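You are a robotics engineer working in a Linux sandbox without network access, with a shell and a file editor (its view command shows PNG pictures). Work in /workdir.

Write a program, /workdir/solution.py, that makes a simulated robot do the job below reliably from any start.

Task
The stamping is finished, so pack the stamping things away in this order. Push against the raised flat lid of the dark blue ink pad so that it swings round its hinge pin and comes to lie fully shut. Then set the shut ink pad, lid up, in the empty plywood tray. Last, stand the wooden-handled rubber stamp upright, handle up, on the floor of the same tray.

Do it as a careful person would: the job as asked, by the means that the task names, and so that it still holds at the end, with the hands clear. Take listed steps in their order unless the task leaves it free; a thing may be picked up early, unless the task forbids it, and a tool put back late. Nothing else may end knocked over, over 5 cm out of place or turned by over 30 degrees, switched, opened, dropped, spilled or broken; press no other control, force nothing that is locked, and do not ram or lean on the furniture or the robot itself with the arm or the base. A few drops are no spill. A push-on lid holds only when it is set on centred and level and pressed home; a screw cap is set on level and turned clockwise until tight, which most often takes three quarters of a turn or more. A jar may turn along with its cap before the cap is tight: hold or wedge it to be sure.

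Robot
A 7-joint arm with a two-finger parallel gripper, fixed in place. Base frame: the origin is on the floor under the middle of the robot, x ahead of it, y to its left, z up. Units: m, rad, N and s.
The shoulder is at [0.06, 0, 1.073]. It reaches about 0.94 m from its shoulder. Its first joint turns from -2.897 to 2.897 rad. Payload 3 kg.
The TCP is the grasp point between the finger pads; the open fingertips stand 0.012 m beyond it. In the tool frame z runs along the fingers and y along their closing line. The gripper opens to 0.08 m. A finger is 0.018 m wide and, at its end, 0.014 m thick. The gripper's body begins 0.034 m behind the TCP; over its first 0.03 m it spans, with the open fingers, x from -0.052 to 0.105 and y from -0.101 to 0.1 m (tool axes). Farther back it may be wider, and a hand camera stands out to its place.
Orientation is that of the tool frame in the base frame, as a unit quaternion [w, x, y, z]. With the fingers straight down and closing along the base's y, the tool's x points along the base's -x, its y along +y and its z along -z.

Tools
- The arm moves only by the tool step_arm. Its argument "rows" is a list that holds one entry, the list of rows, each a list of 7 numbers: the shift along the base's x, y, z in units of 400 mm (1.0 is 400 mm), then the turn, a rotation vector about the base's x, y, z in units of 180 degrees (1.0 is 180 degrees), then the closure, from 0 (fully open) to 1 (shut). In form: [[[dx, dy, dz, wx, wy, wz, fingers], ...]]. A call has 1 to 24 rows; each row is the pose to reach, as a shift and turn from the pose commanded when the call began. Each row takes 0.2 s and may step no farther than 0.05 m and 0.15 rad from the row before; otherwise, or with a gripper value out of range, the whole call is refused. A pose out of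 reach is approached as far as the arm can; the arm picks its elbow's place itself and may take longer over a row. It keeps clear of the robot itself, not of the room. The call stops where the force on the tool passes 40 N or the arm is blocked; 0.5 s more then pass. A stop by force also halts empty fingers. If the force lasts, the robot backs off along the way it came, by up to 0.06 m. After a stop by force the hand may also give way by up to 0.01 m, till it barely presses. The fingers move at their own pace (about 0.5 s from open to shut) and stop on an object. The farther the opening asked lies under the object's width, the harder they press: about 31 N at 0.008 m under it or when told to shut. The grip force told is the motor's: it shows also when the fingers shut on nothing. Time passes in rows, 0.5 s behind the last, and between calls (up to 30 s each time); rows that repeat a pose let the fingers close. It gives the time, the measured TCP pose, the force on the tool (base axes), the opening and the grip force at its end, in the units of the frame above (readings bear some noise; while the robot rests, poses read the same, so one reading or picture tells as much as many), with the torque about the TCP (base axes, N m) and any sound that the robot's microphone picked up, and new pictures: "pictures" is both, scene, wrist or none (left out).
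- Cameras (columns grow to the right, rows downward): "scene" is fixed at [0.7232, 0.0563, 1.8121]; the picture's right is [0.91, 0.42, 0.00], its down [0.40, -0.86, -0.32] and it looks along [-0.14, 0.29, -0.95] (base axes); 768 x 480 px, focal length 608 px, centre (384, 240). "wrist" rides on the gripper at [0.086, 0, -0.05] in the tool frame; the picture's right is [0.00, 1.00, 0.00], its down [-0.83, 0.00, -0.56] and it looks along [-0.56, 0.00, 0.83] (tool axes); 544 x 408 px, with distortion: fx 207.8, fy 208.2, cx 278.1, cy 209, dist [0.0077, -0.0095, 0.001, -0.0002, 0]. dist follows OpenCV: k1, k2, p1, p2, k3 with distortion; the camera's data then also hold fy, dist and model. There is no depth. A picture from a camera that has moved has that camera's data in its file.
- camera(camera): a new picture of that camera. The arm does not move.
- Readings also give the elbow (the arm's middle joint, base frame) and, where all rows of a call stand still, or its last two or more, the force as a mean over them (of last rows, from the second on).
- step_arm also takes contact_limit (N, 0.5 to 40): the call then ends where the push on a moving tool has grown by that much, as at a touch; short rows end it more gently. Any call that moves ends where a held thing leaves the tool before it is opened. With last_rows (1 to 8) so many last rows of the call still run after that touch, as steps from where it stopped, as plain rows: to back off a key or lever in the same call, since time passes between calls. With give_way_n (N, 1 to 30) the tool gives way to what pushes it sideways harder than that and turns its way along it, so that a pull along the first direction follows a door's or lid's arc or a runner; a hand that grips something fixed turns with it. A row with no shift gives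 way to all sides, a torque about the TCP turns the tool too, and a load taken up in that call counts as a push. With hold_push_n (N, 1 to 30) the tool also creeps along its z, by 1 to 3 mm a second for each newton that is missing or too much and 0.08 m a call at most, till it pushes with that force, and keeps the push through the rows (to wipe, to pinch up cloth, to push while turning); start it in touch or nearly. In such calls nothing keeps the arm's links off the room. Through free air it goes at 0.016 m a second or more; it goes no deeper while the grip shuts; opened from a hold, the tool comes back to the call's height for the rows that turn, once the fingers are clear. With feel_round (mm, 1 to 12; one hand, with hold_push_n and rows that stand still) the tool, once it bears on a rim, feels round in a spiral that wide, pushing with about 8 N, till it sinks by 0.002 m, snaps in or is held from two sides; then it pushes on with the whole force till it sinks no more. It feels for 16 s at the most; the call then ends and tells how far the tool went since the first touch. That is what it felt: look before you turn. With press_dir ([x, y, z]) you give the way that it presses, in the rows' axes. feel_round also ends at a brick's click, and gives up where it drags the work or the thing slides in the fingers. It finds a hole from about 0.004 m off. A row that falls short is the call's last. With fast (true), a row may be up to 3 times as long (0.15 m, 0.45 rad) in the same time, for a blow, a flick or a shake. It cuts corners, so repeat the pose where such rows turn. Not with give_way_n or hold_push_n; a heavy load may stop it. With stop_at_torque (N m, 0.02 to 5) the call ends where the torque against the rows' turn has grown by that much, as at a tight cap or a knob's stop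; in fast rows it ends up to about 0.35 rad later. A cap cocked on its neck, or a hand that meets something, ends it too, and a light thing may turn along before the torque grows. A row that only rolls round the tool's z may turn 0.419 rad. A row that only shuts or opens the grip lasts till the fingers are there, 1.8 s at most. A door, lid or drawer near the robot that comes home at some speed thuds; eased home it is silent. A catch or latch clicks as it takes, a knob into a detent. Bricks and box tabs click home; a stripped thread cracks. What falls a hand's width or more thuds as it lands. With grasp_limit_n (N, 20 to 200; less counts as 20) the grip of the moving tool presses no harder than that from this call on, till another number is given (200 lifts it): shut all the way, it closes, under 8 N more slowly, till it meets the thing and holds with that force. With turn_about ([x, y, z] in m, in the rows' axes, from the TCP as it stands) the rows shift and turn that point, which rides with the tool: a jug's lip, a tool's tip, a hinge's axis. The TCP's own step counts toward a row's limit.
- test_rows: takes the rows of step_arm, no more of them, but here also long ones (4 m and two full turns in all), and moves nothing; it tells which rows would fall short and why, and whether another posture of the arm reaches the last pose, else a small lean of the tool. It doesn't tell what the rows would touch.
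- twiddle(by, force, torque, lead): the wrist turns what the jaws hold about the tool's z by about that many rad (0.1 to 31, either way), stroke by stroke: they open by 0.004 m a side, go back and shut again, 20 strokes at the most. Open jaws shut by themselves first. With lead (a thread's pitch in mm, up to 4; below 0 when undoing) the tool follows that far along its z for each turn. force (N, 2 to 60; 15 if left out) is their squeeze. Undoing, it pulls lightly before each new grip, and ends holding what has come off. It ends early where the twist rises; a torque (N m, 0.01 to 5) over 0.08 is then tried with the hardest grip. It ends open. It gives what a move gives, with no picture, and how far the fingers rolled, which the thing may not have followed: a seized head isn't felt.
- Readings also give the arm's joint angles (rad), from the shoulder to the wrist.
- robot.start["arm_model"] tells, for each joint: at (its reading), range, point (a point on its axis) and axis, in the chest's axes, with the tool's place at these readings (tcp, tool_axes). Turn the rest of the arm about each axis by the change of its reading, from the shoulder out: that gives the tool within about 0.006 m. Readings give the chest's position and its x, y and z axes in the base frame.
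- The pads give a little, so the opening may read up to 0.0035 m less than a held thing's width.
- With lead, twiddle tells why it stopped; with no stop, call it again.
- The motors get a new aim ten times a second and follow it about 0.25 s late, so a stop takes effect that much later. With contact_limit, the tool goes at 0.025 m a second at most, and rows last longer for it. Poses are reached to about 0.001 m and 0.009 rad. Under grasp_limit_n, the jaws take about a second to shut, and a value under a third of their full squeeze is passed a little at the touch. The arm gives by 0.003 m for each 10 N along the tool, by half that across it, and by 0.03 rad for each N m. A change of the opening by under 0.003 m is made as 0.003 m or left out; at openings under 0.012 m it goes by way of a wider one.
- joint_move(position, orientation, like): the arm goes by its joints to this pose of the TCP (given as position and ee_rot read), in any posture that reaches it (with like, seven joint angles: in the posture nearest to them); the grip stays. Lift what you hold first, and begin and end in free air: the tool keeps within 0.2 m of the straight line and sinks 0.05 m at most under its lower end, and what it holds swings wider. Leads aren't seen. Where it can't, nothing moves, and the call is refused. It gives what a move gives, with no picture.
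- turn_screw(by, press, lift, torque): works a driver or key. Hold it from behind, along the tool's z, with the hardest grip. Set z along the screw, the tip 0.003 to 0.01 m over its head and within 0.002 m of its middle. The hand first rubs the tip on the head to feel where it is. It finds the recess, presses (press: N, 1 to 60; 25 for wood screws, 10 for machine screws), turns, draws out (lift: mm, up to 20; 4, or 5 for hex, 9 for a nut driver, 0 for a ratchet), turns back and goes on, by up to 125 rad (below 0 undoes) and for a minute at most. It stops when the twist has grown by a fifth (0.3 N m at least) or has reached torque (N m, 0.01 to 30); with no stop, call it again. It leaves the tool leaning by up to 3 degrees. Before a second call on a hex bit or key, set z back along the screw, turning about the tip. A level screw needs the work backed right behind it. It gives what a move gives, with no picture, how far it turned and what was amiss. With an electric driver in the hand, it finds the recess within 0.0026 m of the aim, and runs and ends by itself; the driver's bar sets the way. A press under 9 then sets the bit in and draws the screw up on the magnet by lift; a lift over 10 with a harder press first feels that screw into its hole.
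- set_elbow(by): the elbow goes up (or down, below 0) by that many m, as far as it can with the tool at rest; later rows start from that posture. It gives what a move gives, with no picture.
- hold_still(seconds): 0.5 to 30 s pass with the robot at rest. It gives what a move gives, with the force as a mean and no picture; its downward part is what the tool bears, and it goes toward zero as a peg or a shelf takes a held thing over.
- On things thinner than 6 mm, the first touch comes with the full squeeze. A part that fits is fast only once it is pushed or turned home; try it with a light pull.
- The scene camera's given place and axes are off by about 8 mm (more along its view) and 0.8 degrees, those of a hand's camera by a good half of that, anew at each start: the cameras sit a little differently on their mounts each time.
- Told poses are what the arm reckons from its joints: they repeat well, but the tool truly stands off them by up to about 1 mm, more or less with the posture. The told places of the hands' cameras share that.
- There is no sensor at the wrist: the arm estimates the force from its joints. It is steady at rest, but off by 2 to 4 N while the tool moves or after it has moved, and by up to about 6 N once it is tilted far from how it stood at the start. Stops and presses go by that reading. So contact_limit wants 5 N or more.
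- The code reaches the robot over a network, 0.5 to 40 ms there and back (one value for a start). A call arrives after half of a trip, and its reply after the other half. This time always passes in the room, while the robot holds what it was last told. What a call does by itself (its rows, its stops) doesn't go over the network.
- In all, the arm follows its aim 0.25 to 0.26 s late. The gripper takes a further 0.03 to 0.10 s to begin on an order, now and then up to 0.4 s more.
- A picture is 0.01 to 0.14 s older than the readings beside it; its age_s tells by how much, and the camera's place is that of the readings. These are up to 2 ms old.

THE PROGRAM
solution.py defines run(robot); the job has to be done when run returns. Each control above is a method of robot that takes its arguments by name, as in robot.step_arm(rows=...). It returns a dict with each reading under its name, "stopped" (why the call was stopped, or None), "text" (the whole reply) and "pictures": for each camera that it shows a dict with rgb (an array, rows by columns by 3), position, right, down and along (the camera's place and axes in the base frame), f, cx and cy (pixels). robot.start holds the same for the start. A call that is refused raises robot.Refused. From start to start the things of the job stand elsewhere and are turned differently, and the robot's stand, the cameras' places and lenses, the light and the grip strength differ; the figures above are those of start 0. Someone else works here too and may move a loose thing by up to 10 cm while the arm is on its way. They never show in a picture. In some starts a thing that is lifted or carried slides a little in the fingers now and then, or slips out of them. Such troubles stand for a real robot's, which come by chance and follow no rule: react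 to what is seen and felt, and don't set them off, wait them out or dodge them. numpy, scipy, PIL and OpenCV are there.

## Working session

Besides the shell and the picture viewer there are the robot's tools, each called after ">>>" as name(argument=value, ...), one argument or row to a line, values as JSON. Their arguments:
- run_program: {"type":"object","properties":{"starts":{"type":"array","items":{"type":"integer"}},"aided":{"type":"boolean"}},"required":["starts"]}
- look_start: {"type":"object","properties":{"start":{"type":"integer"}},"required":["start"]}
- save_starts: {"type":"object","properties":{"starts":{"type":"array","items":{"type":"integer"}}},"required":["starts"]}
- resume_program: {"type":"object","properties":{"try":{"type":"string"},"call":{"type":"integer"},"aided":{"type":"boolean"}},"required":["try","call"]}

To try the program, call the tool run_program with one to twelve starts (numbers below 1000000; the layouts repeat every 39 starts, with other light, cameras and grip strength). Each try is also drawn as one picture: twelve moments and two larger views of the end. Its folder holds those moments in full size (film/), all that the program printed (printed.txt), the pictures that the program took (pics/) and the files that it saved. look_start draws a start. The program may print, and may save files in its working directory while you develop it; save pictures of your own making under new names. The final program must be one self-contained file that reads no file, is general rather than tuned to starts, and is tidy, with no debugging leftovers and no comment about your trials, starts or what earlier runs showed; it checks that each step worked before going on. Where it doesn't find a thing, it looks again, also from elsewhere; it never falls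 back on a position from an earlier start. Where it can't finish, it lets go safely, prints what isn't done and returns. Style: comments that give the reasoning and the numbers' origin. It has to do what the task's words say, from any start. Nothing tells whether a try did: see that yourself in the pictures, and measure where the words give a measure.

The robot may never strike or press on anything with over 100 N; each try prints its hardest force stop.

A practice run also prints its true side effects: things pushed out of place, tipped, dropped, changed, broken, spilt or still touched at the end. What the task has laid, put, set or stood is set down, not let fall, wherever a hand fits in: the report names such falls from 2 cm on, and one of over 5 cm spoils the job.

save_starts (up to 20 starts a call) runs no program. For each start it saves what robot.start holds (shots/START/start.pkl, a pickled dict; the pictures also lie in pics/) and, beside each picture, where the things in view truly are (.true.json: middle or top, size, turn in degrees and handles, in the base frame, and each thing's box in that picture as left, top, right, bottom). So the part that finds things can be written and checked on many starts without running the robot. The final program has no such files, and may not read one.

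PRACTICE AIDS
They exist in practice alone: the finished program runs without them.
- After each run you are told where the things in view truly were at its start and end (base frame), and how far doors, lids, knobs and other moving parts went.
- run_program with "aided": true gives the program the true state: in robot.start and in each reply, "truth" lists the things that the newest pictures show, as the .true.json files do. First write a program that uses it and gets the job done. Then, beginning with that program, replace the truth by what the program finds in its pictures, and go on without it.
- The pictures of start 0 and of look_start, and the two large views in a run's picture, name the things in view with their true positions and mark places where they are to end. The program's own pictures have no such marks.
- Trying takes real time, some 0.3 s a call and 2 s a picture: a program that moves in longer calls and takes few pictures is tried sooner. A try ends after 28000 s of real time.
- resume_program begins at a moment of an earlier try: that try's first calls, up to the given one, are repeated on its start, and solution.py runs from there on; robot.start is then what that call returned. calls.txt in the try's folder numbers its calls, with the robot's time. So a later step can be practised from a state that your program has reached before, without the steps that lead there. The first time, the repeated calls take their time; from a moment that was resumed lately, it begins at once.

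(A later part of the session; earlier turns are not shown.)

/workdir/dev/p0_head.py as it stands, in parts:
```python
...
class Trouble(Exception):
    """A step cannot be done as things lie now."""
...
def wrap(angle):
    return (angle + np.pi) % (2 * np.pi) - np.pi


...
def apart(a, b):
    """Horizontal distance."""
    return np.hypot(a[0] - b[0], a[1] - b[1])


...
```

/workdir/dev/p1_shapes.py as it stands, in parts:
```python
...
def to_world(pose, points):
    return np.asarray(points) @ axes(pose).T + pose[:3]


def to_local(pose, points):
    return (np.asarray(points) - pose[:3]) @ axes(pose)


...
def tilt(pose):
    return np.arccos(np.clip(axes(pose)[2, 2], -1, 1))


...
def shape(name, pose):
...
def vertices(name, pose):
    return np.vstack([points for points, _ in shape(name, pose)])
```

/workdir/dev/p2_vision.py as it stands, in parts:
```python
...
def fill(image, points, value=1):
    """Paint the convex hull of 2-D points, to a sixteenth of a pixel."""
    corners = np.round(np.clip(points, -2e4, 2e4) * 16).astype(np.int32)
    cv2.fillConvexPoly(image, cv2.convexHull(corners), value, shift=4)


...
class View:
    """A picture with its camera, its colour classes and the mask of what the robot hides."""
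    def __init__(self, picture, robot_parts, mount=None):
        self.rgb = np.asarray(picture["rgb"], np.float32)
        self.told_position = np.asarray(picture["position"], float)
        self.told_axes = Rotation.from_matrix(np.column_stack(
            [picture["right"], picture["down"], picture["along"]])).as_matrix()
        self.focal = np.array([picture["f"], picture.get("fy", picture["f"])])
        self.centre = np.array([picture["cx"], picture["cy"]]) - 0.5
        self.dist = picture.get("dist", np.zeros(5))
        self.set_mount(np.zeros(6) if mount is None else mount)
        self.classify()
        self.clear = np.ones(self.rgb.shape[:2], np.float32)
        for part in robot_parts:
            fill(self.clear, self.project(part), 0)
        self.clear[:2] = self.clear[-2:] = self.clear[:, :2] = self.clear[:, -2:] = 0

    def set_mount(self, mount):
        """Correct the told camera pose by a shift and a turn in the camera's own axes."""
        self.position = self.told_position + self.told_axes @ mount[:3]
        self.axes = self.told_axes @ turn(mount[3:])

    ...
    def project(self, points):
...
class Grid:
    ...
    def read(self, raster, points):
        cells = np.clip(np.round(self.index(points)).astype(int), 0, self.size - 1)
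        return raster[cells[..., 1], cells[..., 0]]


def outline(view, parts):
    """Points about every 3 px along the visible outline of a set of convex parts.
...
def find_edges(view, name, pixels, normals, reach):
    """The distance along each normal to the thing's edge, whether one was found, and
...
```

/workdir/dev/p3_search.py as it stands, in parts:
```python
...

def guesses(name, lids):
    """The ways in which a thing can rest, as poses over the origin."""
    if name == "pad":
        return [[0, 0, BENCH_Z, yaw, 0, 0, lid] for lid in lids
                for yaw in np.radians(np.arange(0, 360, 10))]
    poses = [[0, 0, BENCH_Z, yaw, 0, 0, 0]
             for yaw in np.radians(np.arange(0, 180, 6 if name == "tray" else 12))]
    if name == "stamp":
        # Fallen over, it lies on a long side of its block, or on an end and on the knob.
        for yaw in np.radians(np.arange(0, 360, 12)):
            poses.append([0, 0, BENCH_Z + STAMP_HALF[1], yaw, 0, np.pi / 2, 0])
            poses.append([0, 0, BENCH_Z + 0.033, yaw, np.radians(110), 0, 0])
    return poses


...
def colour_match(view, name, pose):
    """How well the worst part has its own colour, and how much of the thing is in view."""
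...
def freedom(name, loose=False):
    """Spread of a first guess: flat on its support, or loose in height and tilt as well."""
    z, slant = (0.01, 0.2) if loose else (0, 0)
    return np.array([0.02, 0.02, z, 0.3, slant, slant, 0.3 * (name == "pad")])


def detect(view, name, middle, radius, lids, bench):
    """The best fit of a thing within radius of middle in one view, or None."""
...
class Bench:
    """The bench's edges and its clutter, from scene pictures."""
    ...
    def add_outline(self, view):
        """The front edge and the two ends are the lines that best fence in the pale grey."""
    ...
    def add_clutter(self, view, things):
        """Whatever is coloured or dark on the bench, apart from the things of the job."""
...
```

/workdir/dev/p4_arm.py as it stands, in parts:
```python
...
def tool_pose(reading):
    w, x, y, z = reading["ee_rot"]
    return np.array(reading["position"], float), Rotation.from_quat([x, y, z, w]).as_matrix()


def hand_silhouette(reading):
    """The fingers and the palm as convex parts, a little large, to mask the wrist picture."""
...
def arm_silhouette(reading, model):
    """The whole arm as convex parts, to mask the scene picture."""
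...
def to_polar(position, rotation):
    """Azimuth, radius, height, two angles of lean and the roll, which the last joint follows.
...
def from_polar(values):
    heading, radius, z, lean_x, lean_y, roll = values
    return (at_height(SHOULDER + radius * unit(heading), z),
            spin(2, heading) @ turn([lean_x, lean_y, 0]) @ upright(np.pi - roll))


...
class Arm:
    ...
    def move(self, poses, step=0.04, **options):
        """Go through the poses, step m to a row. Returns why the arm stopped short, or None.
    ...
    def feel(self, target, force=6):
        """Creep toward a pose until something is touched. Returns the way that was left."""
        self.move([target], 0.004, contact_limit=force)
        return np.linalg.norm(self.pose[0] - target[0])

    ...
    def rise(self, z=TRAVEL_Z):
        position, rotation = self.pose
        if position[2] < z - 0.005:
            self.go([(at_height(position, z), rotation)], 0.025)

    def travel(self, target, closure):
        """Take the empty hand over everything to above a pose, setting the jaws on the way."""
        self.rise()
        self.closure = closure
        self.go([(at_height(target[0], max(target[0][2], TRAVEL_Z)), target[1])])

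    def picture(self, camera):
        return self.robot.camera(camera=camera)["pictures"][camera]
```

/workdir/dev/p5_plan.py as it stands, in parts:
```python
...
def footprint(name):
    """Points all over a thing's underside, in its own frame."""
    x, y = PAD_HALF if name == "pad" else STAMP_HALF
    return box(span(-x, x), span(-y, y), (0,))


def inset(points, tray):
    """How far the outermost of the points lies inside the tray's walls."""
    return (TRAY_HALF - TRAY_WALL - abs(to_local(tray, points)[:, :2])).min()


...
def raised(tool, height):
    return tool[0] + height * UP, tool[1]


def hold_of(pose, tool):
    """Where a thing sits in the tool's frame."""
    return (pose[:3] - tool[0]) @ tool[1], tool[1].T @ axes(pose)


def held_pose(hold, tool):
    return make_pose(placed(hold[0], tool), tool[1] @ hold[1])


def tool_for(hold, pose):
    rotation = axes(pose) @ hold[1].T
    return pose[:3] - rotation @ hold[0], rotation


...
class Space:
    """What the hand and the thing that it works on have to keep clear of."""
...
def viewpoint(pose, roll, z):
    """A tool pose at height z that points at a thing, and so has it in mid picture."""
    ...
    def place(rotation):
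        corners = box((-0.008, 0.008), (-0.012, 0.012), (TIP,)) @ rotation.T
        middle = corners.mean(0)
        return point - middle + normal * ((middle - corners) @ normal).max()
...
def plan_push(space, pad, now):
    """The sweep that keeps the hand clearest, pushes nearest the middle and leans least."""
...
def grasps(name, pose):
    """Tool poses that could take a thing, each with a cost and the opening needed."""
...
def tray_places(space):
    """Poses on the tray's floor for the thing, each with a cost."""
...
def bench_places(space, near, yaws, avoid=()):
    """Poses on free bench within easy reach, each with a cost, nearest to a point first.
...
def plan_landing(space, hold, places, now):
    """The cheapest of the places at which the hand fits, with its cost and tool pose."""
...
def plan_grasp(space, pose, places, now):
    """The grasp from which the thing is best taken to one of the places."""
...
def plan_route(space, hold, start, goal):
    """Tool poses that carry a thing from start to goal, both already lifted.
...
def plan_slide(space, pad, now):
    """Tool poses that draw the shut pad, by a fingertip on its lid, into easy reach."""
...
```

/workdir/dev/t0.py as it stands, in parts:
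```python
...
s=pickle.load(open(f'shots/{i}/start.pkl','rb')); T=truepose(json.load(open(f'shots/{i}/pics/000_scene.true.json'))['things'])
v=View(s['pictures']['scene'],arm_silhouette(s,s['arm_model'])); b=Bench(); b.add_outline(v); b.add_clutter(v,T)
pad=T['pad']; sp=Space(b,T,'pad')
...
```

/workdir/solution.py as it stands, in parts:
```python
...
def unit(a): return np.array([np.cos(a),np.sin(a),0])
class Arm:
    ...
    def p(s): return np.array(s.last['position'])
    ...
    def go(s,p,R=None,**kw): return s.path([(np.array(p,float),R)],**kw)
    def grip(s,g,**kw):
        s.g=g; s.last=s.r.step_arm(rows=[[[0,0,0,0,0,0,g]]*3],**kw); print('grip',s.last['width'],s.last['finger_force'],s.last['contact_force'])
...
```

```bash
cd /workdir && cat > dev/p6_job.py <<'EOF'

# ------------------------------------------------------------------------------- the job

THINGS = ("tray", "stamp", "pad")
SHUT = np.radians(1.5)      # about what a picture can tell from 0: 2 mm at the lid's free edge
CARRY_Z = BENCH_Z + 0.036   # a carried thing's foot: over the tray's rim, and a short fall
GRIP_WIDTH = {"pad": (0.072, 0.078), "stamp": (0.018, 0.028)}


class Eyes:
    """Keeps track of where the things are."""

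    def __init__(self, arm):
        self.arm, self.bench = arm, Bench()
        self.things = {}        # the latest pose of each thing
        self.sure = set()       # those seen from close by and not disturbed since
        self.mount = np.zeros(6)

    def scene(self):
        parts = arm_silhouette(self.arm.reading, self.arm.robot.start["arm_model"])
        return View(self.arm.picture("scene"), parts)

    def wrist(self):
        return View(self.arm.picture("wrist"), hand_silhouette(self.arm.reading), self.mount)

    def survey(self, names):
        """Find things roughly, from the scene camera and, if need be, from further places."""
        for name in names:
            self.things.pop(name, None)
            self.sure.discard(name)
        for swing in (None, 0.9, -0.9, 0.0, 0.45, -0.45):
            if swing is not None:
                heading = np.clip(wrap(self.bench.edges[0][0]) + swing, -2.6, 2.6)
                self.arm.travel(from_polar([heading, 0.52, 1.03, 0, 0, 0]), 0)
            views = [self.scene()] + [self.wrist() for _ in range(swing is not None)]
            self.bench.add_outline(views[0])
            for name, view in product(names, views):
                if name not in self.things:
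                    pose = detect(view, name, SHOULDER, 1.0, LIDS, self.bench)
                    if pose is not None:
                        self.things[name] = pose
            if all(name in self.things for name in names):
                if len(names) == len(THINGS):
                    self.bench.add_clutter(views[0], self.things)
                return
        missing = [name for name in names if name not in self.things]
        raise Trouble("cannot find the " + " or the ".join(missing))

    def track(self, view, name):
        """A thing's pose if it is still about where it was, or None."""
        pose, share, _ = fit(name, self.things[name], freedom(name), [view])
        tint, visible = colour_match(view, name, pose)
        return pose if share > 0.75 * min(1, 2 * visible) and tint > 0.5 and visible > 0.25 else None

    def find_near(self, view, name):
        """A thing's pose if it is within a shove or a bounce of where it was, or None."""
        old = self.things[name]
        pose = detect(view, name, old, 0.2, LIDS, self.bench)
        if pose is None or name == "tray":
            return pose
        if name == "pad" and pose[LID] < 0.3 and np.cos(pose[YAW] - old[YAW]) < 0:
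            pose[YAW] += np.pi      # shut, it looks alike both ways round
        if "tray" in self.things and inset(vertices(name, pose).mean(0)[None],
                                           self.things["tray"]) > 0:
            pose[Z] += TRAY_FLOOR
        return fit(name, pose, freedom(name), [view])[0]

    def observe(self, focus, held=None):
        """Update the thing in focus, and whatever else is well in view, from a wrist picture."""
        view = self.wrist()
        if held is not None:
            view.hide(vertices(*held))
        for name in [name for name in THINGS if name in self.things]:
            if held and name == held[0]:
                continue
            visible = colour_match(view, name, self.things[name])[1]
            if visible > (0.3 if name == focus else 0.9):
                pose = self.track(view, name)
                if pose is None:
                    pose = self.find_near(view, name)
                if pose is None:
                    self.sure.discard(name)
                elif name == focus or apart(pose, self.things[name]) > 0.004:
                    self.things[name] = pose
                    self.sure.discard(name)
                    if name == focus:
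                        self.sure.add(name)
        return view

    def look(self, name):
        """Measure a thing from straight above."""
        for _ in range(4):
            if name not in self.things:
                self.survey([name])
            expected = self.things[name]
            roll = np.clip(to_polar(*self.arm.pose)[5], -3.1, 1.5)
            self.arm.travel(viewpoint(expected, roll, TRAVEL_Z + 0.03 * (name == "tray")), 0)
            self.sure.discard(name)
            view = self.observe(name)
            if name not in self.sure:
                del self.things[name]
            elif apart(self.things[name], expected) < 0.04:
                return view
        raise Trouble(f"cannot get a good look at the {name}")

    def calibrate(self):
        """Fit the wrist camera's mounting error to views of the pad from three sides.

        The jaws clear the pad by only 2 mm a side, which is less than that error.
        """
        for _ in range(3):
            self.look("pad")
            views, poses = [], []
            for roll, z in ((0.8, 0.89), (-0.8, 0.95), (-2.35, 0.89)):
                self.arm.travel(viewpoint(self.things["pad"], roll, z), 0)
                views.append(self.observe("pad"))
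                poses.append(self.things["pad"])
            guess = np.r_[(poses[0][:2] + poses[2][:2]) / 2, poses[0][2:]]
            pose, share, mount = fit("pad", guess, freedom("pad"), views,
                                     (16, 12, 8, 5, 3, 2, 2), self.mount)
            if share > 0.8:
                self.mount, self.things["pad"] = mount, pose
                return
        print("The wrist camera could not be calibrated; going by its stated place.")


class Job:
    """The steps of the job; each is chosen from how the things were last seen."""

    def __init__(self, robot):
        self.arm = Arm(robot)
        self.eyes = Eyes(self.arm)
        self.things = self.eyes.things
        self.held = None        # the name of what is in the fingers
        self.hold = None        # and where it sits in them
        self.taken_from = None
        self.retakes = 0

    def space(self, name):
        return Space(self.eyes.bench, self.things, name)

    def in_tray(self, name):
        pose = self.things[name]
        return (tilt(pose) < 0.06 and abs(pose[Z] - BENCH_Z - TRAY_FLOOR) < 0.003
                and inset(to_world(pose, footprint(name)), self.things["tray"]) > -0.003)

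    def left_to_do(self):
        if any(name not in self.things for name in THINGS):
            return ["find the things, and pack them away"]
        checks = [(self.things["pad"][LID] < SHUT, "shut the ink pad"),
                  (self.in_tray("pad"), "set the ink pad in the tray"),
                  (self.in_tray("stamp"), "stand the stamp in the tray")]
        return [text for done, text in checks if not done]

    def next_step(self):
        """Do what is needed next. Returns whether the job is seen to be done."""
        for name in THINGS:
            if name not in self.eyes.sure:
                self.eyes.look(name)
        if self.things["pad"][LID] >= SHUT:
            self.shut_lid()
        elif not self.in_tray("pad"):
            self.pack_pad()
        elif not self.in_tray("stamp"):
            self.pack_stamp()
        return self.eyes.sure.issuperset(THINGS) and not self.left_to_do()

    def last_look(self, name):
        """Make sure, just before touching a thing, that nothing was moved meanwhile."""
        before = self.things[name]
        self.eyes.observe(name)
        now = self.things[name]
        if (not self.eyes.sure.issuperset(THINGS) or apart(now, before) > 0.005
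                or abs(wrap(now[YAW] - before[YAW])) > 0.1):
            raise Trouble("something is not where it was")

    def shut_lid(self):
        sweep = plan_push(self.space("pad"), self.things["pad"], self.arm.pose)
        if sweep is None:
            return self.make_room()
        self.arm.travel(sweep[0], 0)
        self.last_look("pad")
        self.arm.grip(1)
        self.eyes.sure.discard("pad")
        self.arm.go(sweep[:1], 0.01, contact_limit=8)
        self.arm.move(sweep[1:-1], 0.008, contact_limit=12)
        # Press on past the shut position, till the lid is felt to lie on its base.
        self.arm.feel(raised(sweep[-1], -0.005), force=8)
        self.things["pad"][LID] = 0

    def pack_pad(self):
        space, pad = self.space("pad"), self.things["pad"]
        if self.take("pad", tray_places(space)):
            return self.put_in_tray()
        slide = not grasps("pad", pad) and plan_slide(space, pad, self.arm.pose)
        if not slide:
            return self.make_room()
        # So far out the hand has to lean, and leaning it cannot straddle the pad.
        self.arm.travel(slide[0], 0)
        self.last_look("pad")
        self.arm.grip(1)
        self.eyes.sure.discard("pad")
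        self.arm.go([raised(slide[0], 0.008)], 0.01, contact_limit=8)
        self.arm.feel(raised(slide[0], -0.005))
        press = self.arm.pose[0][2] - slide[0][0][2] - 0.001
        self.arm.go([raised(tool, press) for tool in slide], 0.008)
        self.things["pad"][:2] += (slide[-1][0] - slide[0][0])[:2]

    def pack_stamp(self):
        if not self.take("stamp", tray_places(self.space("stamp"))):
            raise Trouble("the stamp cannot be taken to the tray")
        self.put_in_tray()

    def make_room(self):
        """Stand the stamp aside, as it keeps the hand from the pad or the tray."""
        stamp, avoid = self.things["stamp"], [self.things["pad"], self.things["tray"]]
        if min(apart(stamp, pose) for pose in avoid) > 0.2:
            raise Trouble("the hand cannot get at the pad")
        yaws = stamp[YAW] + np.radians([0, -45, 45])
        places = bench_places(self.space("stamp"), stamp, yaws, avoid)
        if not self.take("stamp", places):
            raise Trouble("the stamp cannot be moved out of the way")
        self.put(places)

    def take(self, name, places):
        """Grip a thing so that it can be taken to one of the places, if there is such a grip."""
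        tool = plan_grasp(self.space(name), self.things[name], places, self.arm.pose)
        if tool is None:
            return False
        hold = hold_of(self.things[name], tool)
        above = tool[0] - 0.035 * tool[1][:, 2], tool[1]
        self.arm.travel(above, 0)
        self.last_look(name)
        self.arm.go([above], 0.01, contact_limit=8)
        self.last_look(name)
        tool = tool_for(hold, self.things[name])
        self.eyes.sure.discard(name)
        self.arm.go([(tool[0] - 0.022 * tool[1][:, 2], tool[1])], 0.01)
        if self.arm.feel(tool) > 0.004:
            raise Trouble(f"the fingers met something on their way round the {name}")
        self.arm.grip(1)
        low, high = GRIP_WIDTH[name]
        if not low < self.arm.width < high:
            raise Trouble(f"the fingers missed the {name}")
        view = self.eyes.wrist()
        self.taken_from = fit(name, self.things[name], freedom(name), [view])[0]
        self.held, self.hold = name, hold_of(self.taken_from, self.arm.pose)
        self.gripped = view
        return True

    def in_hand(self):
        return held_pose(self.hold, self.arm.pose)

    def check_grip(self):
        if self.arm.width < GRIP_WIDTH[self.held][0] / 3:
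            name, self.things[self.held] = self.held, self.in_hand()
            self.things[name][Z] = BENCH_Z
            self.held = None
            raise Trouble(f"the {name} slipped out of the fingers")

    def carry(self, poses, step=0.02, **options):
        try:
            self.arm.go(poses, step, **options)
        finally:
            self.check_grip()

    def has_slid(self, view):
        """Whether the held thing's edges have moved in the picture since it was gripped."""
        a, b, part, normals = outline(self.gripped, shape(self.held, self.taken_from))
        points = vertices(self.held, self.taken_from)
        pixels = self.gripped.project(points[a] + part * (points[b] - points[a]))
        (then, found, _), (now, _, _) = (find_edges(v, self.held, pixels, normals, 10)
                                         for v in (self.gripped, view))
        return np.percentile(abs(now - then)[found], 75) > 1.5 if found.any() else False

    def bring_over(self, places):
        """Carry the held thing to above the best of the places; returns the pose to land in."""
        space = self.space(self.held)
        landing = plan_landing(space, self.hold, places, self.arm.pose)
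        if landing is None:
            raise Trouble(f"there is no room to set the {self.held} down")
        _, pose, tool = landing
        lift = CARRY_Z - min(self.in_hand()[Z], vertices(self.held, self.in_hand())[:, 2].min())
        start, goal = raised(self.arm.pose, max(lift, 0)), raised(tool, CARRY_Z - pose[Z])
        route = plan_route(space, self.hold, start, goal)
        self.carry(route[:1])
        self.carry(route[1:])
        return pose

    def put_in_tray(self):
        pose = self.bring_over(tray_places(self.space(self.held)))
        old = self.things["tray"]
        if self.held == "pad" and self.retakes < 3 and self.has_slid(self.eyes.wrist()):
            self.retakes += 1
            raise Trouble("the pad slid in the fingers, which may have lifted its lid")
        self.eyes.observe("tray", (self.held, self.in_hand()))
        tray = self.things["tray"]
        if "tray" not in self.eyes.sure or apart(tray, old) > 0.01:
            self.eyes.sure.discard("tray")
            raise Trouble("the tray is not where it was")
        self.set_down(np.r_[to_world(tray, to_local(old, pose[:3])),
                            pose[YAW] + tray[YAW] - old[YAW], 0, 0, 0])

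    def put(self, places):
        self.set_down(self.bring_over(places))

    def set_down(self, pose):
        """Lower the held thing till it is felt to stand, and only then let go."""
        tool = tool_for(self.hold, pose)
        self.carry([raised(tool, CARRY_Z - pose[Z] - 0.005)], 0.01)
        left = self.arm.feel(raised(tool, -0.008))
        self.check_grip()
        if left > 0.02:
            self.carry([raised(tool, CARRY_Z - pose[Z])])
            raise Trouble(f"the {self.held} met something on its way down")
        self.arm.grip(0)
        self.things[self.held], self.held = pose, None

    def free_hand(self):
        """After a trouble: set down on the bench whatever is held, and open the jaws."""
        if self.held:
            near = self.in_hand() if "tray" in self.eyes.sure else self.taken_from
            try:
                self.put(bench_places(self.space(self.held), near,
                                      self.in_hand()[YAW] + np.radians([0, -45, 45, -90, 90])))
            except Trouble as trouble:
                print(trouble)
        if self.held:
            self.arm.feel(tool_for(self.hold, np.r_[self.in_hand()[:2], BENCH_Z - 0.008,
                                                    self.in_hand()[3:]]))
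            self.things[self.held], self.held = self.in_hand(), None
        if self.arm.width > 0.005:
            self.arm.grip(0)


def run(robot):
    job = Job(robot)
    done = False
    try:
        job.eyes.survey(THINGS)
        job.eyes.calibrate()
        troubles = 0
        for _ in range(40):     # three steps do the job; the rest is for doing some again
            try:
                done = job.next_step()
            except (Trouble, robot.Refused) as trouble:
                print(f"Trouble: {trouble}.")
                troubles += 1
                job.free_hand()
            if done or troubles > 12:
                break
    except (Trouble, robot.Refused) as trouble:
        print(f"Giving up: {trouble}.")
    job.arm.rise(1.0)
    print("Packed away." if done else "Not done: " + "; ".join(job.left_to_do()) + ".")
EOF
python3 - <<'EOF'
s=open('/workdir/dev/p2_vision.py').read()
s=s.replace('''        for part in robot_parts:
            fill(self.clear, self.project(part), 0)
''','''        for part in robot_parts:
            self.hide(part)
''').replace('''    def set_mount(self''','''    def hide(self, points):
        fill(self.clear, self.project(points), 0)

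    def set_mount(self''')
open('/workdir/dev/p2_vision.py','w').write(s)
s=open('/workdir/dev/p3_search.py').read()
s=s.replace('''def guesses(name''','''LIDS = np.radians([105, 50, 0])     # first guesses at the lid: raised, half shut, shut


def guesses(name''')
open('/workdir/dev/p3_search.py','w').write(s)
EOF
cat > dev/logger.py <<'EOF'


# ======================= development logging =======================
import pickle as _pk, traceback as _tb, time as _time
_LOG=open('log.txt','w'); _TRUTH={}; _PICS=[]
np.set_printoptions(precision=4,suppress=True,linewidth=200)
def _log(*a): print(*a,file=_LOG,flush=True)
def _truepose(T):
    d={}
    if isinstance(T,dict): T=T.get('things',[])
    for x in T:
        n=x['name']
        if n=='ink pad': d['pad']=x
        if n=='lid of the ink pad': d['lid']=x
        if n=='rubber stamp': d['stamp']=x
        if n=='plywood tray' and 'top' in x: d['tray']=x
    o={}
    if 'pad' in d and 'lid' in d:
        y=np.radians(d['pad']['yaw']); c=np.array(d['pad']['centre'])
        if (np.array(d['lid']['pivot'])-c)@unit(y+np.pi/2)<0: y+=np.pi
        o['pad']=np.r_[c-UP*0.007,y,np.radians(d['pad']['tilt']),0,np.radians(d['lid']['now'])]
    if 'stamp' in d: o['stamp']=np.r_[np.array(d['stamp']['centre'])-UP*0.035,np.radians(d['stamp']['yaw']),np.radians(d['stamp']['tilt']),0,0]
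    if 'tray' in d: o['tray']=np.r_[np.array(d['tray']['top'])-UP*0.005,np.radians(d['tray']['yaw']),0,0,0]
    return o
def _err(n,p):
    t=_TRUTH.get(n)
    s='%s(%.3f %.3f %.3f y%.0f t%.0f%s)'%(n,*p[:3],np.degrees(wrap(p[3])),np.degrees(tilt(p)),' l%.1f'%np.degrees(p[6]) if n=='pad' else '')
    if t is not None:
        d=p-t; s+=' E[%.1f %.1f %.1f y%.1f%s%s]'%(*d[:3]*1e3,np.degrees(wrap(d[3]) if n=='pad' else wrap(2*d[3])/2),' L%.1f'%np.degrees(t[6]) if n=='pad' else '',' T%.0f'%np.degrees(t[4]) if t[4] else '')
    return s
class _R:
    def __init__(s,r): s.r=r; s.start=r.start; s.Refused=r.Refused; s.n=0; s.last=r.start
    def __getattr__(s,k):
        def f(**kw):
            s.n+=1; o=getattr(s.r,k)(**kw)
            if 'truth' in o and o.get('pictures'): _TRUTH.update(_truepose(o['truth']))
            if k=='camera':
                _PICS.append((s.n,kw['camera'],o['pictures'][kw['camera']],{a:b for a,b in s.last.items() if a!='pictures'},dict(_TRUTH)))
            elif 'position' in o:
                s.last=o; p,R=tool_pose(o); pol=to_polar(p,R)
                _log('   #%d t%.1f %s n%d p%s lean%.0f rho%.2f q3,7=%.2f,%.2f F%s w%.4f %s %s'%(s.n,o['t'],k[:4],len(kw.get('rows',[[]])[0]),p,np.degrees(np.hypot(*pol[3:5])),pol[5],o['joint angles'][2],o['joint angles'][6],np.array(o['contact_force']),o['width'],kw.get('contact_limit',''),(o['stopped'] or '')[:90]))
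            return o
        return f
def _wrap(cls,name,after=None):
    f=getattr(cls,name)
    def g(self,*a,**k):
        if after is None: _log('>',name,*[x for x in a if isinstance(x,(str,tuple)) and len(str(x))<40])
        try: r=f(self,*a,**k)
        except Trouble as e: _log('! %s: %s'%(name,e)); raise
        if after: after(self,a,r)
        return r
    setattr(cls,name,g)
for _n in ('shut_lid','pack_pad','pack_stamp','make_room','take','put','put_in_tray','set_down','free_hand','draw_closer','stand_up','reseat'):
    if hasattr(Job,_n): _wrap(Job,_n)
for _n in ('look','measure_askew'):
    if hasattr(Eyes,_n): _wrap(Eyes,_n)
_wrap(Eyes,'survey',lambda s,a,r:_log('  survey',*[_err(n,s.things[n]) for n in a[0]]))
_wrap(Eyes,'calibrate',lambda s,a,r:_log('  mount',s.mount,_err('pad',s.things['pad'])))
_wrap(Eyes,'observe',lambda s,a,r:_log('  obs#%d'%_PICS[-1][0],_err(a[0],s.things[a[0]]),'unsure:',*[n for n in THINGS if n not in s.sure]))
_wrap(Job,'has_slid',lambda s,a,r:_log('  slid#%d'%_PICS[-1][0],r,_err(s.held,s.in_hand())))
_fit=fit
def fit(name,pose,spread,views,reaches=(12,7,4,3,2),mount=None):
    r=_fit(name,pose,spread,views,reaches,mount)
    if len(reaches)>4: _log('     fit',name,'n%d share %.2f'%(len(views),r[1]),'tint,vis %.2f %.2f'%colour_match(views[0],name,r[0]),_err(name,r[0]))
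    return r
_run=run
def run(robot):
    t0=_time.time(); r=_R(robot)
    try: _run(r)
    except Exception: _log(_tb.format_exc()); print(_tb.format_exc()[-600:])
    _log('END calls',r.n,'real %.0f'%(_time.time()-t0)); _pk.dump(_PICS,open('pics.pkl','wb'))
EOF
cat > dev/mk.sh <<'EOF'
#!/bin/bash
# mk.sh [final] : assemble solution.py
cd /workdir; python3 - "$@" <<'PY'
import glob,sys
s='\n\n\n'.join(open(f).read().strip('\n') for f in sorted(glob.glob('dev/p[0-9]_*.py')))+'\n'
if 'final' not in sys.argv:
    for e in sys.argv[1:]: s+=open('dev/'+e+'.py').read()
    s+=open('dev/logger.py').read()
open('solution.py','w').write(s); compile(s,'s','exec'); print(len(s.splitlines()),'lines')
PY
EOF
chmod +x dev/mk.sh; dev/mk.sh
```

```text
1467 lines
```

>>> run_program(
  starts=[14,8],
  aided=true,
)

```text
start 14: the program ran to its end; ended at 140 s after 89 calls; force stops 0; side effects: none; picture: runs/005_start14/film.png
truly, at the start (base frame, m): lid of the ink pad middle [0.768, 0.134, 0.806], turned to 105.0 degrees (shut 0.0, open 180.0); ink pad middle [0.722, 0.148, 0.767], turned -106.0 degrees; plywood tray top [0.409, 0.469, 0.765], turned -72.0 degrees; rubber stamp middle [0.64, 0.288, 0.795], turned -149.0 degrees; plywood tray middle [0.409, 0.469, 0.771], turned -72.0 degrees
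truly, at the end (base frame, m): lid of the ink pad middle [0.722, 0.148, 0.776], turned to -0.0 degrees (shut 0.0, open 180.0); ink pad middle [0.722, 0.148, 0.767], turned -106.0 degrees; plywood tray top [0.409, 0.469, 0.765], turned -72.0 degrees; rubber stamp middle [0.64, 0.288, 0.795], turned -149.0 degrees; bar of buffing compound middle [0.962, 0.339, 0.771], turned -31.0 degrees; lid middle [0.891, 0.431, 0.78], turned -33.0 degrees; tin of paste wax middle [0.891, 0.431, 0.77], turned -33.0 degrees; yellow rag middle [1.051, 0.223, 0.762], its own corners [[0.964, 0.211, 0.762], [1.061, 0.136, 0.761], [1.133, 0.235, 0.765], [1.036, 0.305, 0.763]], 95% lying open; left eye shield of the buffer middle [1.062, 0.426, 0.954], turned to -0.0 degrees (shut 0.0, open 95.0); pat of beeswax middle [0.704, 0.524, 0.769], turned -80.0 degrees
truly, parts that move: lid of the ink pad turns from 0 (shut) to 180 (open) degrees: 105 at the start, -0 to 105 on the way, -0 at the end; left eye shield of the buffer turns from 0 (shut) to 95 (open) degrees: -0 at the start, -0 to -0 on the way, -0 at the end; switch of the buffer turns from -12 (shut) to 12 (open) degrees: -12 at the start, -12 to -12 on the way, -12 at the end; wheels of the buffer turns from 0 (shut) to 360 (open) degrees: 0 at the start, 0 to 0 on the way, 0 at the end
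Trouble: something is not where it was.
Trouble: something is not where it was.
Trouble: something is not where it was.
Trouble: something is not where it was.
Trouble: something is not where it was.
Trouble: something is not where it was.
Trouble: something is not where it was.
Trouble: something is not where it was.
Trouble: something is not where it was.
Trouble: something is not where it was.
Trouble: something is not where it was.
Trouble: something is not where it was.
Trouble: something is not where it was.
Not done: set the ink pad in the tray; stand the stamp in the tray.

start 8: the program ran to its end; ended at 242 s after 168 calls; force stops 0; side effects: none; picture: runs/005_start8/film.png
truly, at the start (base frame, m): lid of the ink pad middle [0.887, 0.247, 0.806], turned to 105.0 degrees (shut 0.0, open 180.0); ink pad middle [0.909, 0.203, 0.767], turned 27.0 degrees; plywood tray top [0.44, 0.526, 0.765], turned -5.0 degrees; rubber stamp middle [0.624, 0.288, 0.795], turned 156.0 degrees; plywood tray middle [0.44, 0.526, 0.771], turned -5.0 degrees
truly, at the end (base frame, m): lid of the ink pad middle [0.477, 0.521, 0.781], turned to -0.0 degrees (shut 0.0, open 180.0); ink pad middle [0.477, 0.521, 0.772], turned -5.0 degrees; plywood tray top [0.44, 0.526, 0.765], turned -5.0 degrees; rubber stamp middle [0.564, 0.341, 0.795], turned -164.0 degrees; plywood tray middle [0.44, 0.526, 0.771], turned -5.0 degrees; pat of beeswax middle [0.739, 0.56, 0.769], turned -80.0 degrees; padauk pipe bowl middle [0.657, 0.634, 0.776], turned -130.0 degrees; oblong dish middle [0.688, 0.625, 0.769], turned -43.0 degrees; padauk pipe stem middle [0.728, 0.618, 0.776], turned 131.0 degrees; paper towel middle [0.693, 0.672, 0.76], its own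 corners [[0.417, 0.75, 0.761], [0.771, 0.396, 0.762], [0.968, 0.594, 0.763], [0.615, 0.948, 0.76]], 100% lying open; blue polishing cloth middle [0.707, 0.678, 0.773], its own corners [[0.671, 0.671, 0.767], [0.713, 0.645, 0.77], [0.738, 0.684, 0.765], [0.7, 0.713, 0.768]], 94% lying open; lid middle [0.926, 0.467, 0.78], turned -33.0 degrees; tin of paste wax middle [0.926, 0.467, 0.77], turned -33.0 degrees; rubber ring middle [0.758, 0.669, 0.762]
truly, parts that move: lid of the ink pad turns from 0 (shut) to 180 (open) degrees: 105 at the start, -0 to 105 on the way, -0 at the end; switch of the buffer turns from -12 (shut) to 12 (open) degrees: -12 at the start, -12 to -12 on the way, -12 at the end; wheels of the buffer turns from 0 (shut) to 360 (open) degrees: 0 at the start, 0 to 0 on the way, 0 at the end; right eye shield of the buffer turns from 0 (shut) to 95 (open) degrees: -0 at the start, -0 to -0 on the way, -0 at the end; left eye shield of the buffer turns from 0 (shut) to 95 (open) degrees: -0 at the start, -0 to -0 on the way, -0 at the end
Trouble: something is not where it was.
Trouble: something is not where it was.
Trouble: the pad slid in the fingers, which may have lifted its lid.
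Trouble: the stamp slipped out of the fingers.
Trouble: something is not where it was.
Trouble: something is not where it was.
Trouble: something is not where it was.
Trouble: something is not where it was.
Trouble: something is not where it was.
Trouble: something is not where it was.
Trouble: something is not where it was.
Trouble: something is not where it was.
Trouble: something is not where it was.
Not done: stand the stamp in the tray.
```

```bash
cd /workdir && wc -l dev/p?_*.py | tail -8; head -62 runs/005_start14/log.txt | cut -c1-190; tail -1 runs/005_start14/log.txt
```

```text
   65 dev/p0_head.py
   65 dev/p1_shapes.py
  228 dev/p2_vision.py
  162 dev/p3_search.py
  178 dev/p4_arm.py
  340 dev/p5_plan.py
  355 dev/p6_job.py
 1393 total
  survey tray(0.420 0.486 0.760 y107 t0) E[11.2 17.1 0.0 y-0.8] stamp(0.652 0.300 0.760 y30 t0) E[12.4 12.0 0.0 y-0.9] pad(0.733 0.155 0.760 y-108 t0 l105.2) E[11.1 7.1 0.0 y-1.5 L105.0]
> look pad
   #2 t5.0 step n18 p[0.7332 0.1547 0.9004] lean0 rho1.07 q3,7=-0.29,0.94 F[ 0.7  1.6 -1.9] w0.0801  
     fit pad n1 share 0.70 tint,vis 0.94 1.00 pad(0.729 0.140 0.760 y-105 t0 l95.4) E[7.0 -7.8 0.0 y0.6 L105.0]
     fit pad n1 share 0.56 tint,vis 0.93 1.00 pad(0.781 0.125 0.760 y74 t0 l51.1) E[59.1 -22.5 0.0 y-179.7 L105.0]
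  obs#3 pad(0.781 0.125 0.760 y74 t0 l51.1) E[59.1 -22.5 0.0 y-179.7 L105.0] unsure: tray stamp
   #4 t6.3 step n3 p[0.7813 0.125  0.8994] lean0 rho1.07 q3,7=-0.30,0.95 F[-1.7 -0.1 -1.9] w0.0801  
     fit pad n1 share 0.45 tint,vis 0.92 1.00 pad(0.780 0.125 0.760 y74 t0 l55.0) E[57.7 -23.4 0.0 y-179.6 L105.0]
     fit pad n1 share 0.49 tint,vis 0.92 1.00 pad(0.741 0.122 0.760 y-16 t0 l110.8) E[19.4 -25.8 0.0 y90.5 L105.0]
  obs#5 pad(0.741 0.122 0.760 y-16 t0 l110.8) E[19.4 -25.8 0.0 y90.5 L105.0] unsure: tray stamp
   #6 t7.9 step n4 p[0.741  0.1227 0.9007] lean0 rho0.80 q3,7=-0.26,0.69 F[ 0.4 -0.3 -1.8] w0.0801  
     fit pad n1 share 0.27 tint,vis 0.84 1.00 pad(0.742 0.124 0.760 y-16 t0 l109.0) E[20.5 -24.4 0.0 y90.4 L105.0]
     fit pad n1 share 0.66 tint,vis 0.94 1.00 pad(0.729 0.140 0.760 y-106 t0 l96.1) E[7.4 -7.6 0.0 y0.3 L105.0]
  obs#7 pad(0.729 0.140 0.760 y-106 t0 l96.1) E[7.4 -7.6 0.0 y0.3 L105.0] unsure: tray stamp
   #8 t11.4 step n14 p[0.7292 0.1401 0.9497] lean0 rho-0.80 q3,7=0.03,-0.79 F[-0.9  0.3 -2.1] w0.0801  
     fit stamp n1 share 0.97 tint,vis 0.73 1.00 stamp(0.644 0.289 0.760 y31 t0) E[3.5 0.9 0.0 y-0.5]
     fit pad n1 share 0.77 tint,vis 0.94 1.00 pad(0.726 0.155 0.760 y-106 t0 l101.2) E[4.1 7.1 0.0 y0.2 L105.0]
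  obs#9 pad(0.726 0.155 0.760 y-106 t0 l101.2) E[4.1 7.1 0.0 y0.2 L105.0] unsure: tray stamp
   #10 t14.8 step n14 p[0.7262 0.1559 0.8999] lean0 rho-2.34 q3,7=0.27,-2.22 F[-0.5  0.  -1.3] w0.0801  
     fit tray n1 share 0.76 tint,vis 0.91 0.95 tray(0.405 0.466 0.760 y111 t0) E[-4.2 -3.3 0.0 y3.0]
     fit stamp n1 share 0.90 tint,vis 0.68 1.00 stamp(0.636 0.284 0.760 y31 t0) E[-4.0 -3.7 0.0 y0.2]
     fit pad n1 share 0.61 tint,vis 0.88 1.00 pad(0.714 0.153 0.760 y-106 t0 l106.9) E[-8.4 5.3 0.0 y0.2 L105.0]
     fit pad n1 share 0.74 tint,vis 0.92 1.00 pad(0.717 0.153 0.760 y-106 t0 l-8.5) E[-5.3 4.6 0.0 y0.4 L105.0]
  obs#11 pad(0.717 0.153 0.760 y-106 t0 l-8.5) E[-5.3 4.6 0.0 y0.4 L105.0] unsure: tray stamp
     fit pad n3 share 0.98 tint,vis 0.98 1.00 pad(0.721 0.147 0.760 y-106 t0 l105.3) E[-0.8 -0.6 0.0 y0.1 L105.0]
  mount [-0.0006 -0.0034 -0.0122  0.0033 -0.0018  0.001 ] pad(0.721 0.147 0.760 y-106 t0 l105.3) E[-0.8 -0.6 0.0 y0.1 L105.0]
> look tray
   #12 t18.4 step n14 p[0.4048 0.4652 0.9298] lean0 rho-2.35 q3,7=0.62,-2.16 F[-1.   1.4 -1.7] w0.0801  
     fit tray n1 share 0.99 tint,vis 0.99 1.00 tray(0.409 0.468 0.760 y108 t0) E[0.0 -1.4 0.0 y0.4]
  obs#13 tray(0.409 0.468 0.760 y108 t0) E[0.0 -1.4 0.0 y0.4] unsure: stamp
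> look stamp
   #14 t20.8 step n9 p[0.6367 0.2838 0.8999] lean1 rho-2.35 q3,7=0.37,-2.20 F[ 0.1  1.2 -1.2] w0.0801  
     fit stamp n1 share 0.97 tint,vis 0.82 1.00 stamp(0.639 0.288 0.760 y31 t0) E[-1.0 -0.3 0.0 y0.3]
  obs#15 stamp(0.639 0.288 0.760 y31 t0) E[-1.0 -0.3 0.0 y0.3] unsure:
> shut_lid
   #16 t23.1 step n7 p[0.7953 0.1263 0.9006] lean0 rho-2.69 q3,7=0.30,-2.57 F[-0.8  0.1 -1.7] w0.0801  
     fit pad n1 share 0.88 tint,vis 0.76 1.00 pad(0.722 0.147 0.760 y-106 t0 l104.3) E[-0.4 -1.2 0.0 y0.1 L105.0]
  obs#17 pad(0.722 0.147 0.760 y-106 t0 l104.3) E[-0.4 -1.2 0.0 y0.1 L105.0] unsure:
   #18 t24.6 step n3 p[0.7952 0.1265 0.9005] lean0 rho-2.69 q3,7=0.30,-2.57 F[-0.9  0.  -1.8] w0.0000  
   #19 t27.9 step n8 p[0.795  0.1264 0.8366] lean0 rho-2.69 q3,7=0.29,-2.56 F[-0.7 -0.3 -1.6] w0.0000 8 
   #20 t33.2 step n20 p[0.7017 0.153  0.8002] lean0 rho-2.63 q3,7=0.28,-2.45 F[ 1.   0.5 -1.7] w0.0000 12 
   #21 t33.9 step n1 p[0.7017 0.153  0.8003] lean0 rho-2.63 q3,7=0.28,-2.45 F[ 0.8  0.5 -1.6] w0.0000 12 
   #22 t35.7 step n6 p[0.6997 0.1543 0.7886] lean0 rho-2.63 q3,7=0.27,-2.45 F[-0.6  0.7 -0.1] w0.0000 8 stopped in row 6: the force on the tool changed by as much as was asked; the commanded
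> look pad
   #23 t37.4 step n6 p[0.7001 0.154  0.8998] lean0 rho-2.63 q3,7=0.34,-2.49 F[-0.5  2.2 -1.2] w0.0000  
   #24 t38.3 step n2 p[0.7218 0.1472 0.9   ] lean0 rho-2.63 q3,7=0.33,-2.49 F[-1.2  0.7 -1.6] w0.0798  
     fit pad n1 share 1.00 tint,vis 0.96 1.00 pad(0.722 0.148 0.760 y-106 t0 l0.6) E[-0.3 0.1 0.0 y0.3 L-0.0]
  obs#25 pad(0.722 0.148 0.760 y-106 t0 l0.6) E[-0.3 0.1 0.0 y0.3 L-0.0] unsure:
> pack_pad
> take pad
   #26 t41.5 step n13 p[0.7216 0.1482 0.9001] lean0 rho-1.07 q3,7=0.07,-1.04 F[ 0.1  0.2 -1.1] w0.0798  
     fit tray n1 share 1.00 tint,vis 0.96 0.97 tray(0.402 0.468 0.760 y109 t0) E[-6.8 -0.8 0.0 y0.6]
     fit pad n1 share 0.99 tint,vis 0.97 1.00 pad(0.721 0.147 0.760 y-106 t0 l0.4) E[-0.7 -0.5 0.0 y0.2 L-0.0]
  obs#27 pad(0.721 0.147 0.760 y-106 t0 l0.4) E[-0.7 -0.5 0.0 y0.2 L-0.0] unsure: tray
! take: something is not where it was
! pack_pad: something is not where it was
> free_hand
   #28 t42.7 step n3 p[0.7216 0.1479 0.9002] lean0 rho-1.07 q3,7=0.07,-1.04 F[ 0.5  0.1 -0.9] w0.0798  
> look tray
   #29 t46.0 step n14 p[0.4019 0.4686 0.93  ] lean0 rho-1.08 q3,7=0.37,-0.98 F[-1.1  0.9 -1.1] w0.0798  
     fit tray n1 share 0.99 tint,vis 0.99 1.00 tray(0.409 0.467 0.760 y109 t0) E[0.4 -2.0 0.0 y0.5]
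  obs#30 tray(0.409 0.467 0.760 y109 t0) E[0.4 -2.0 0.0 y0.5] unsure:
END calls 89 real 211
```

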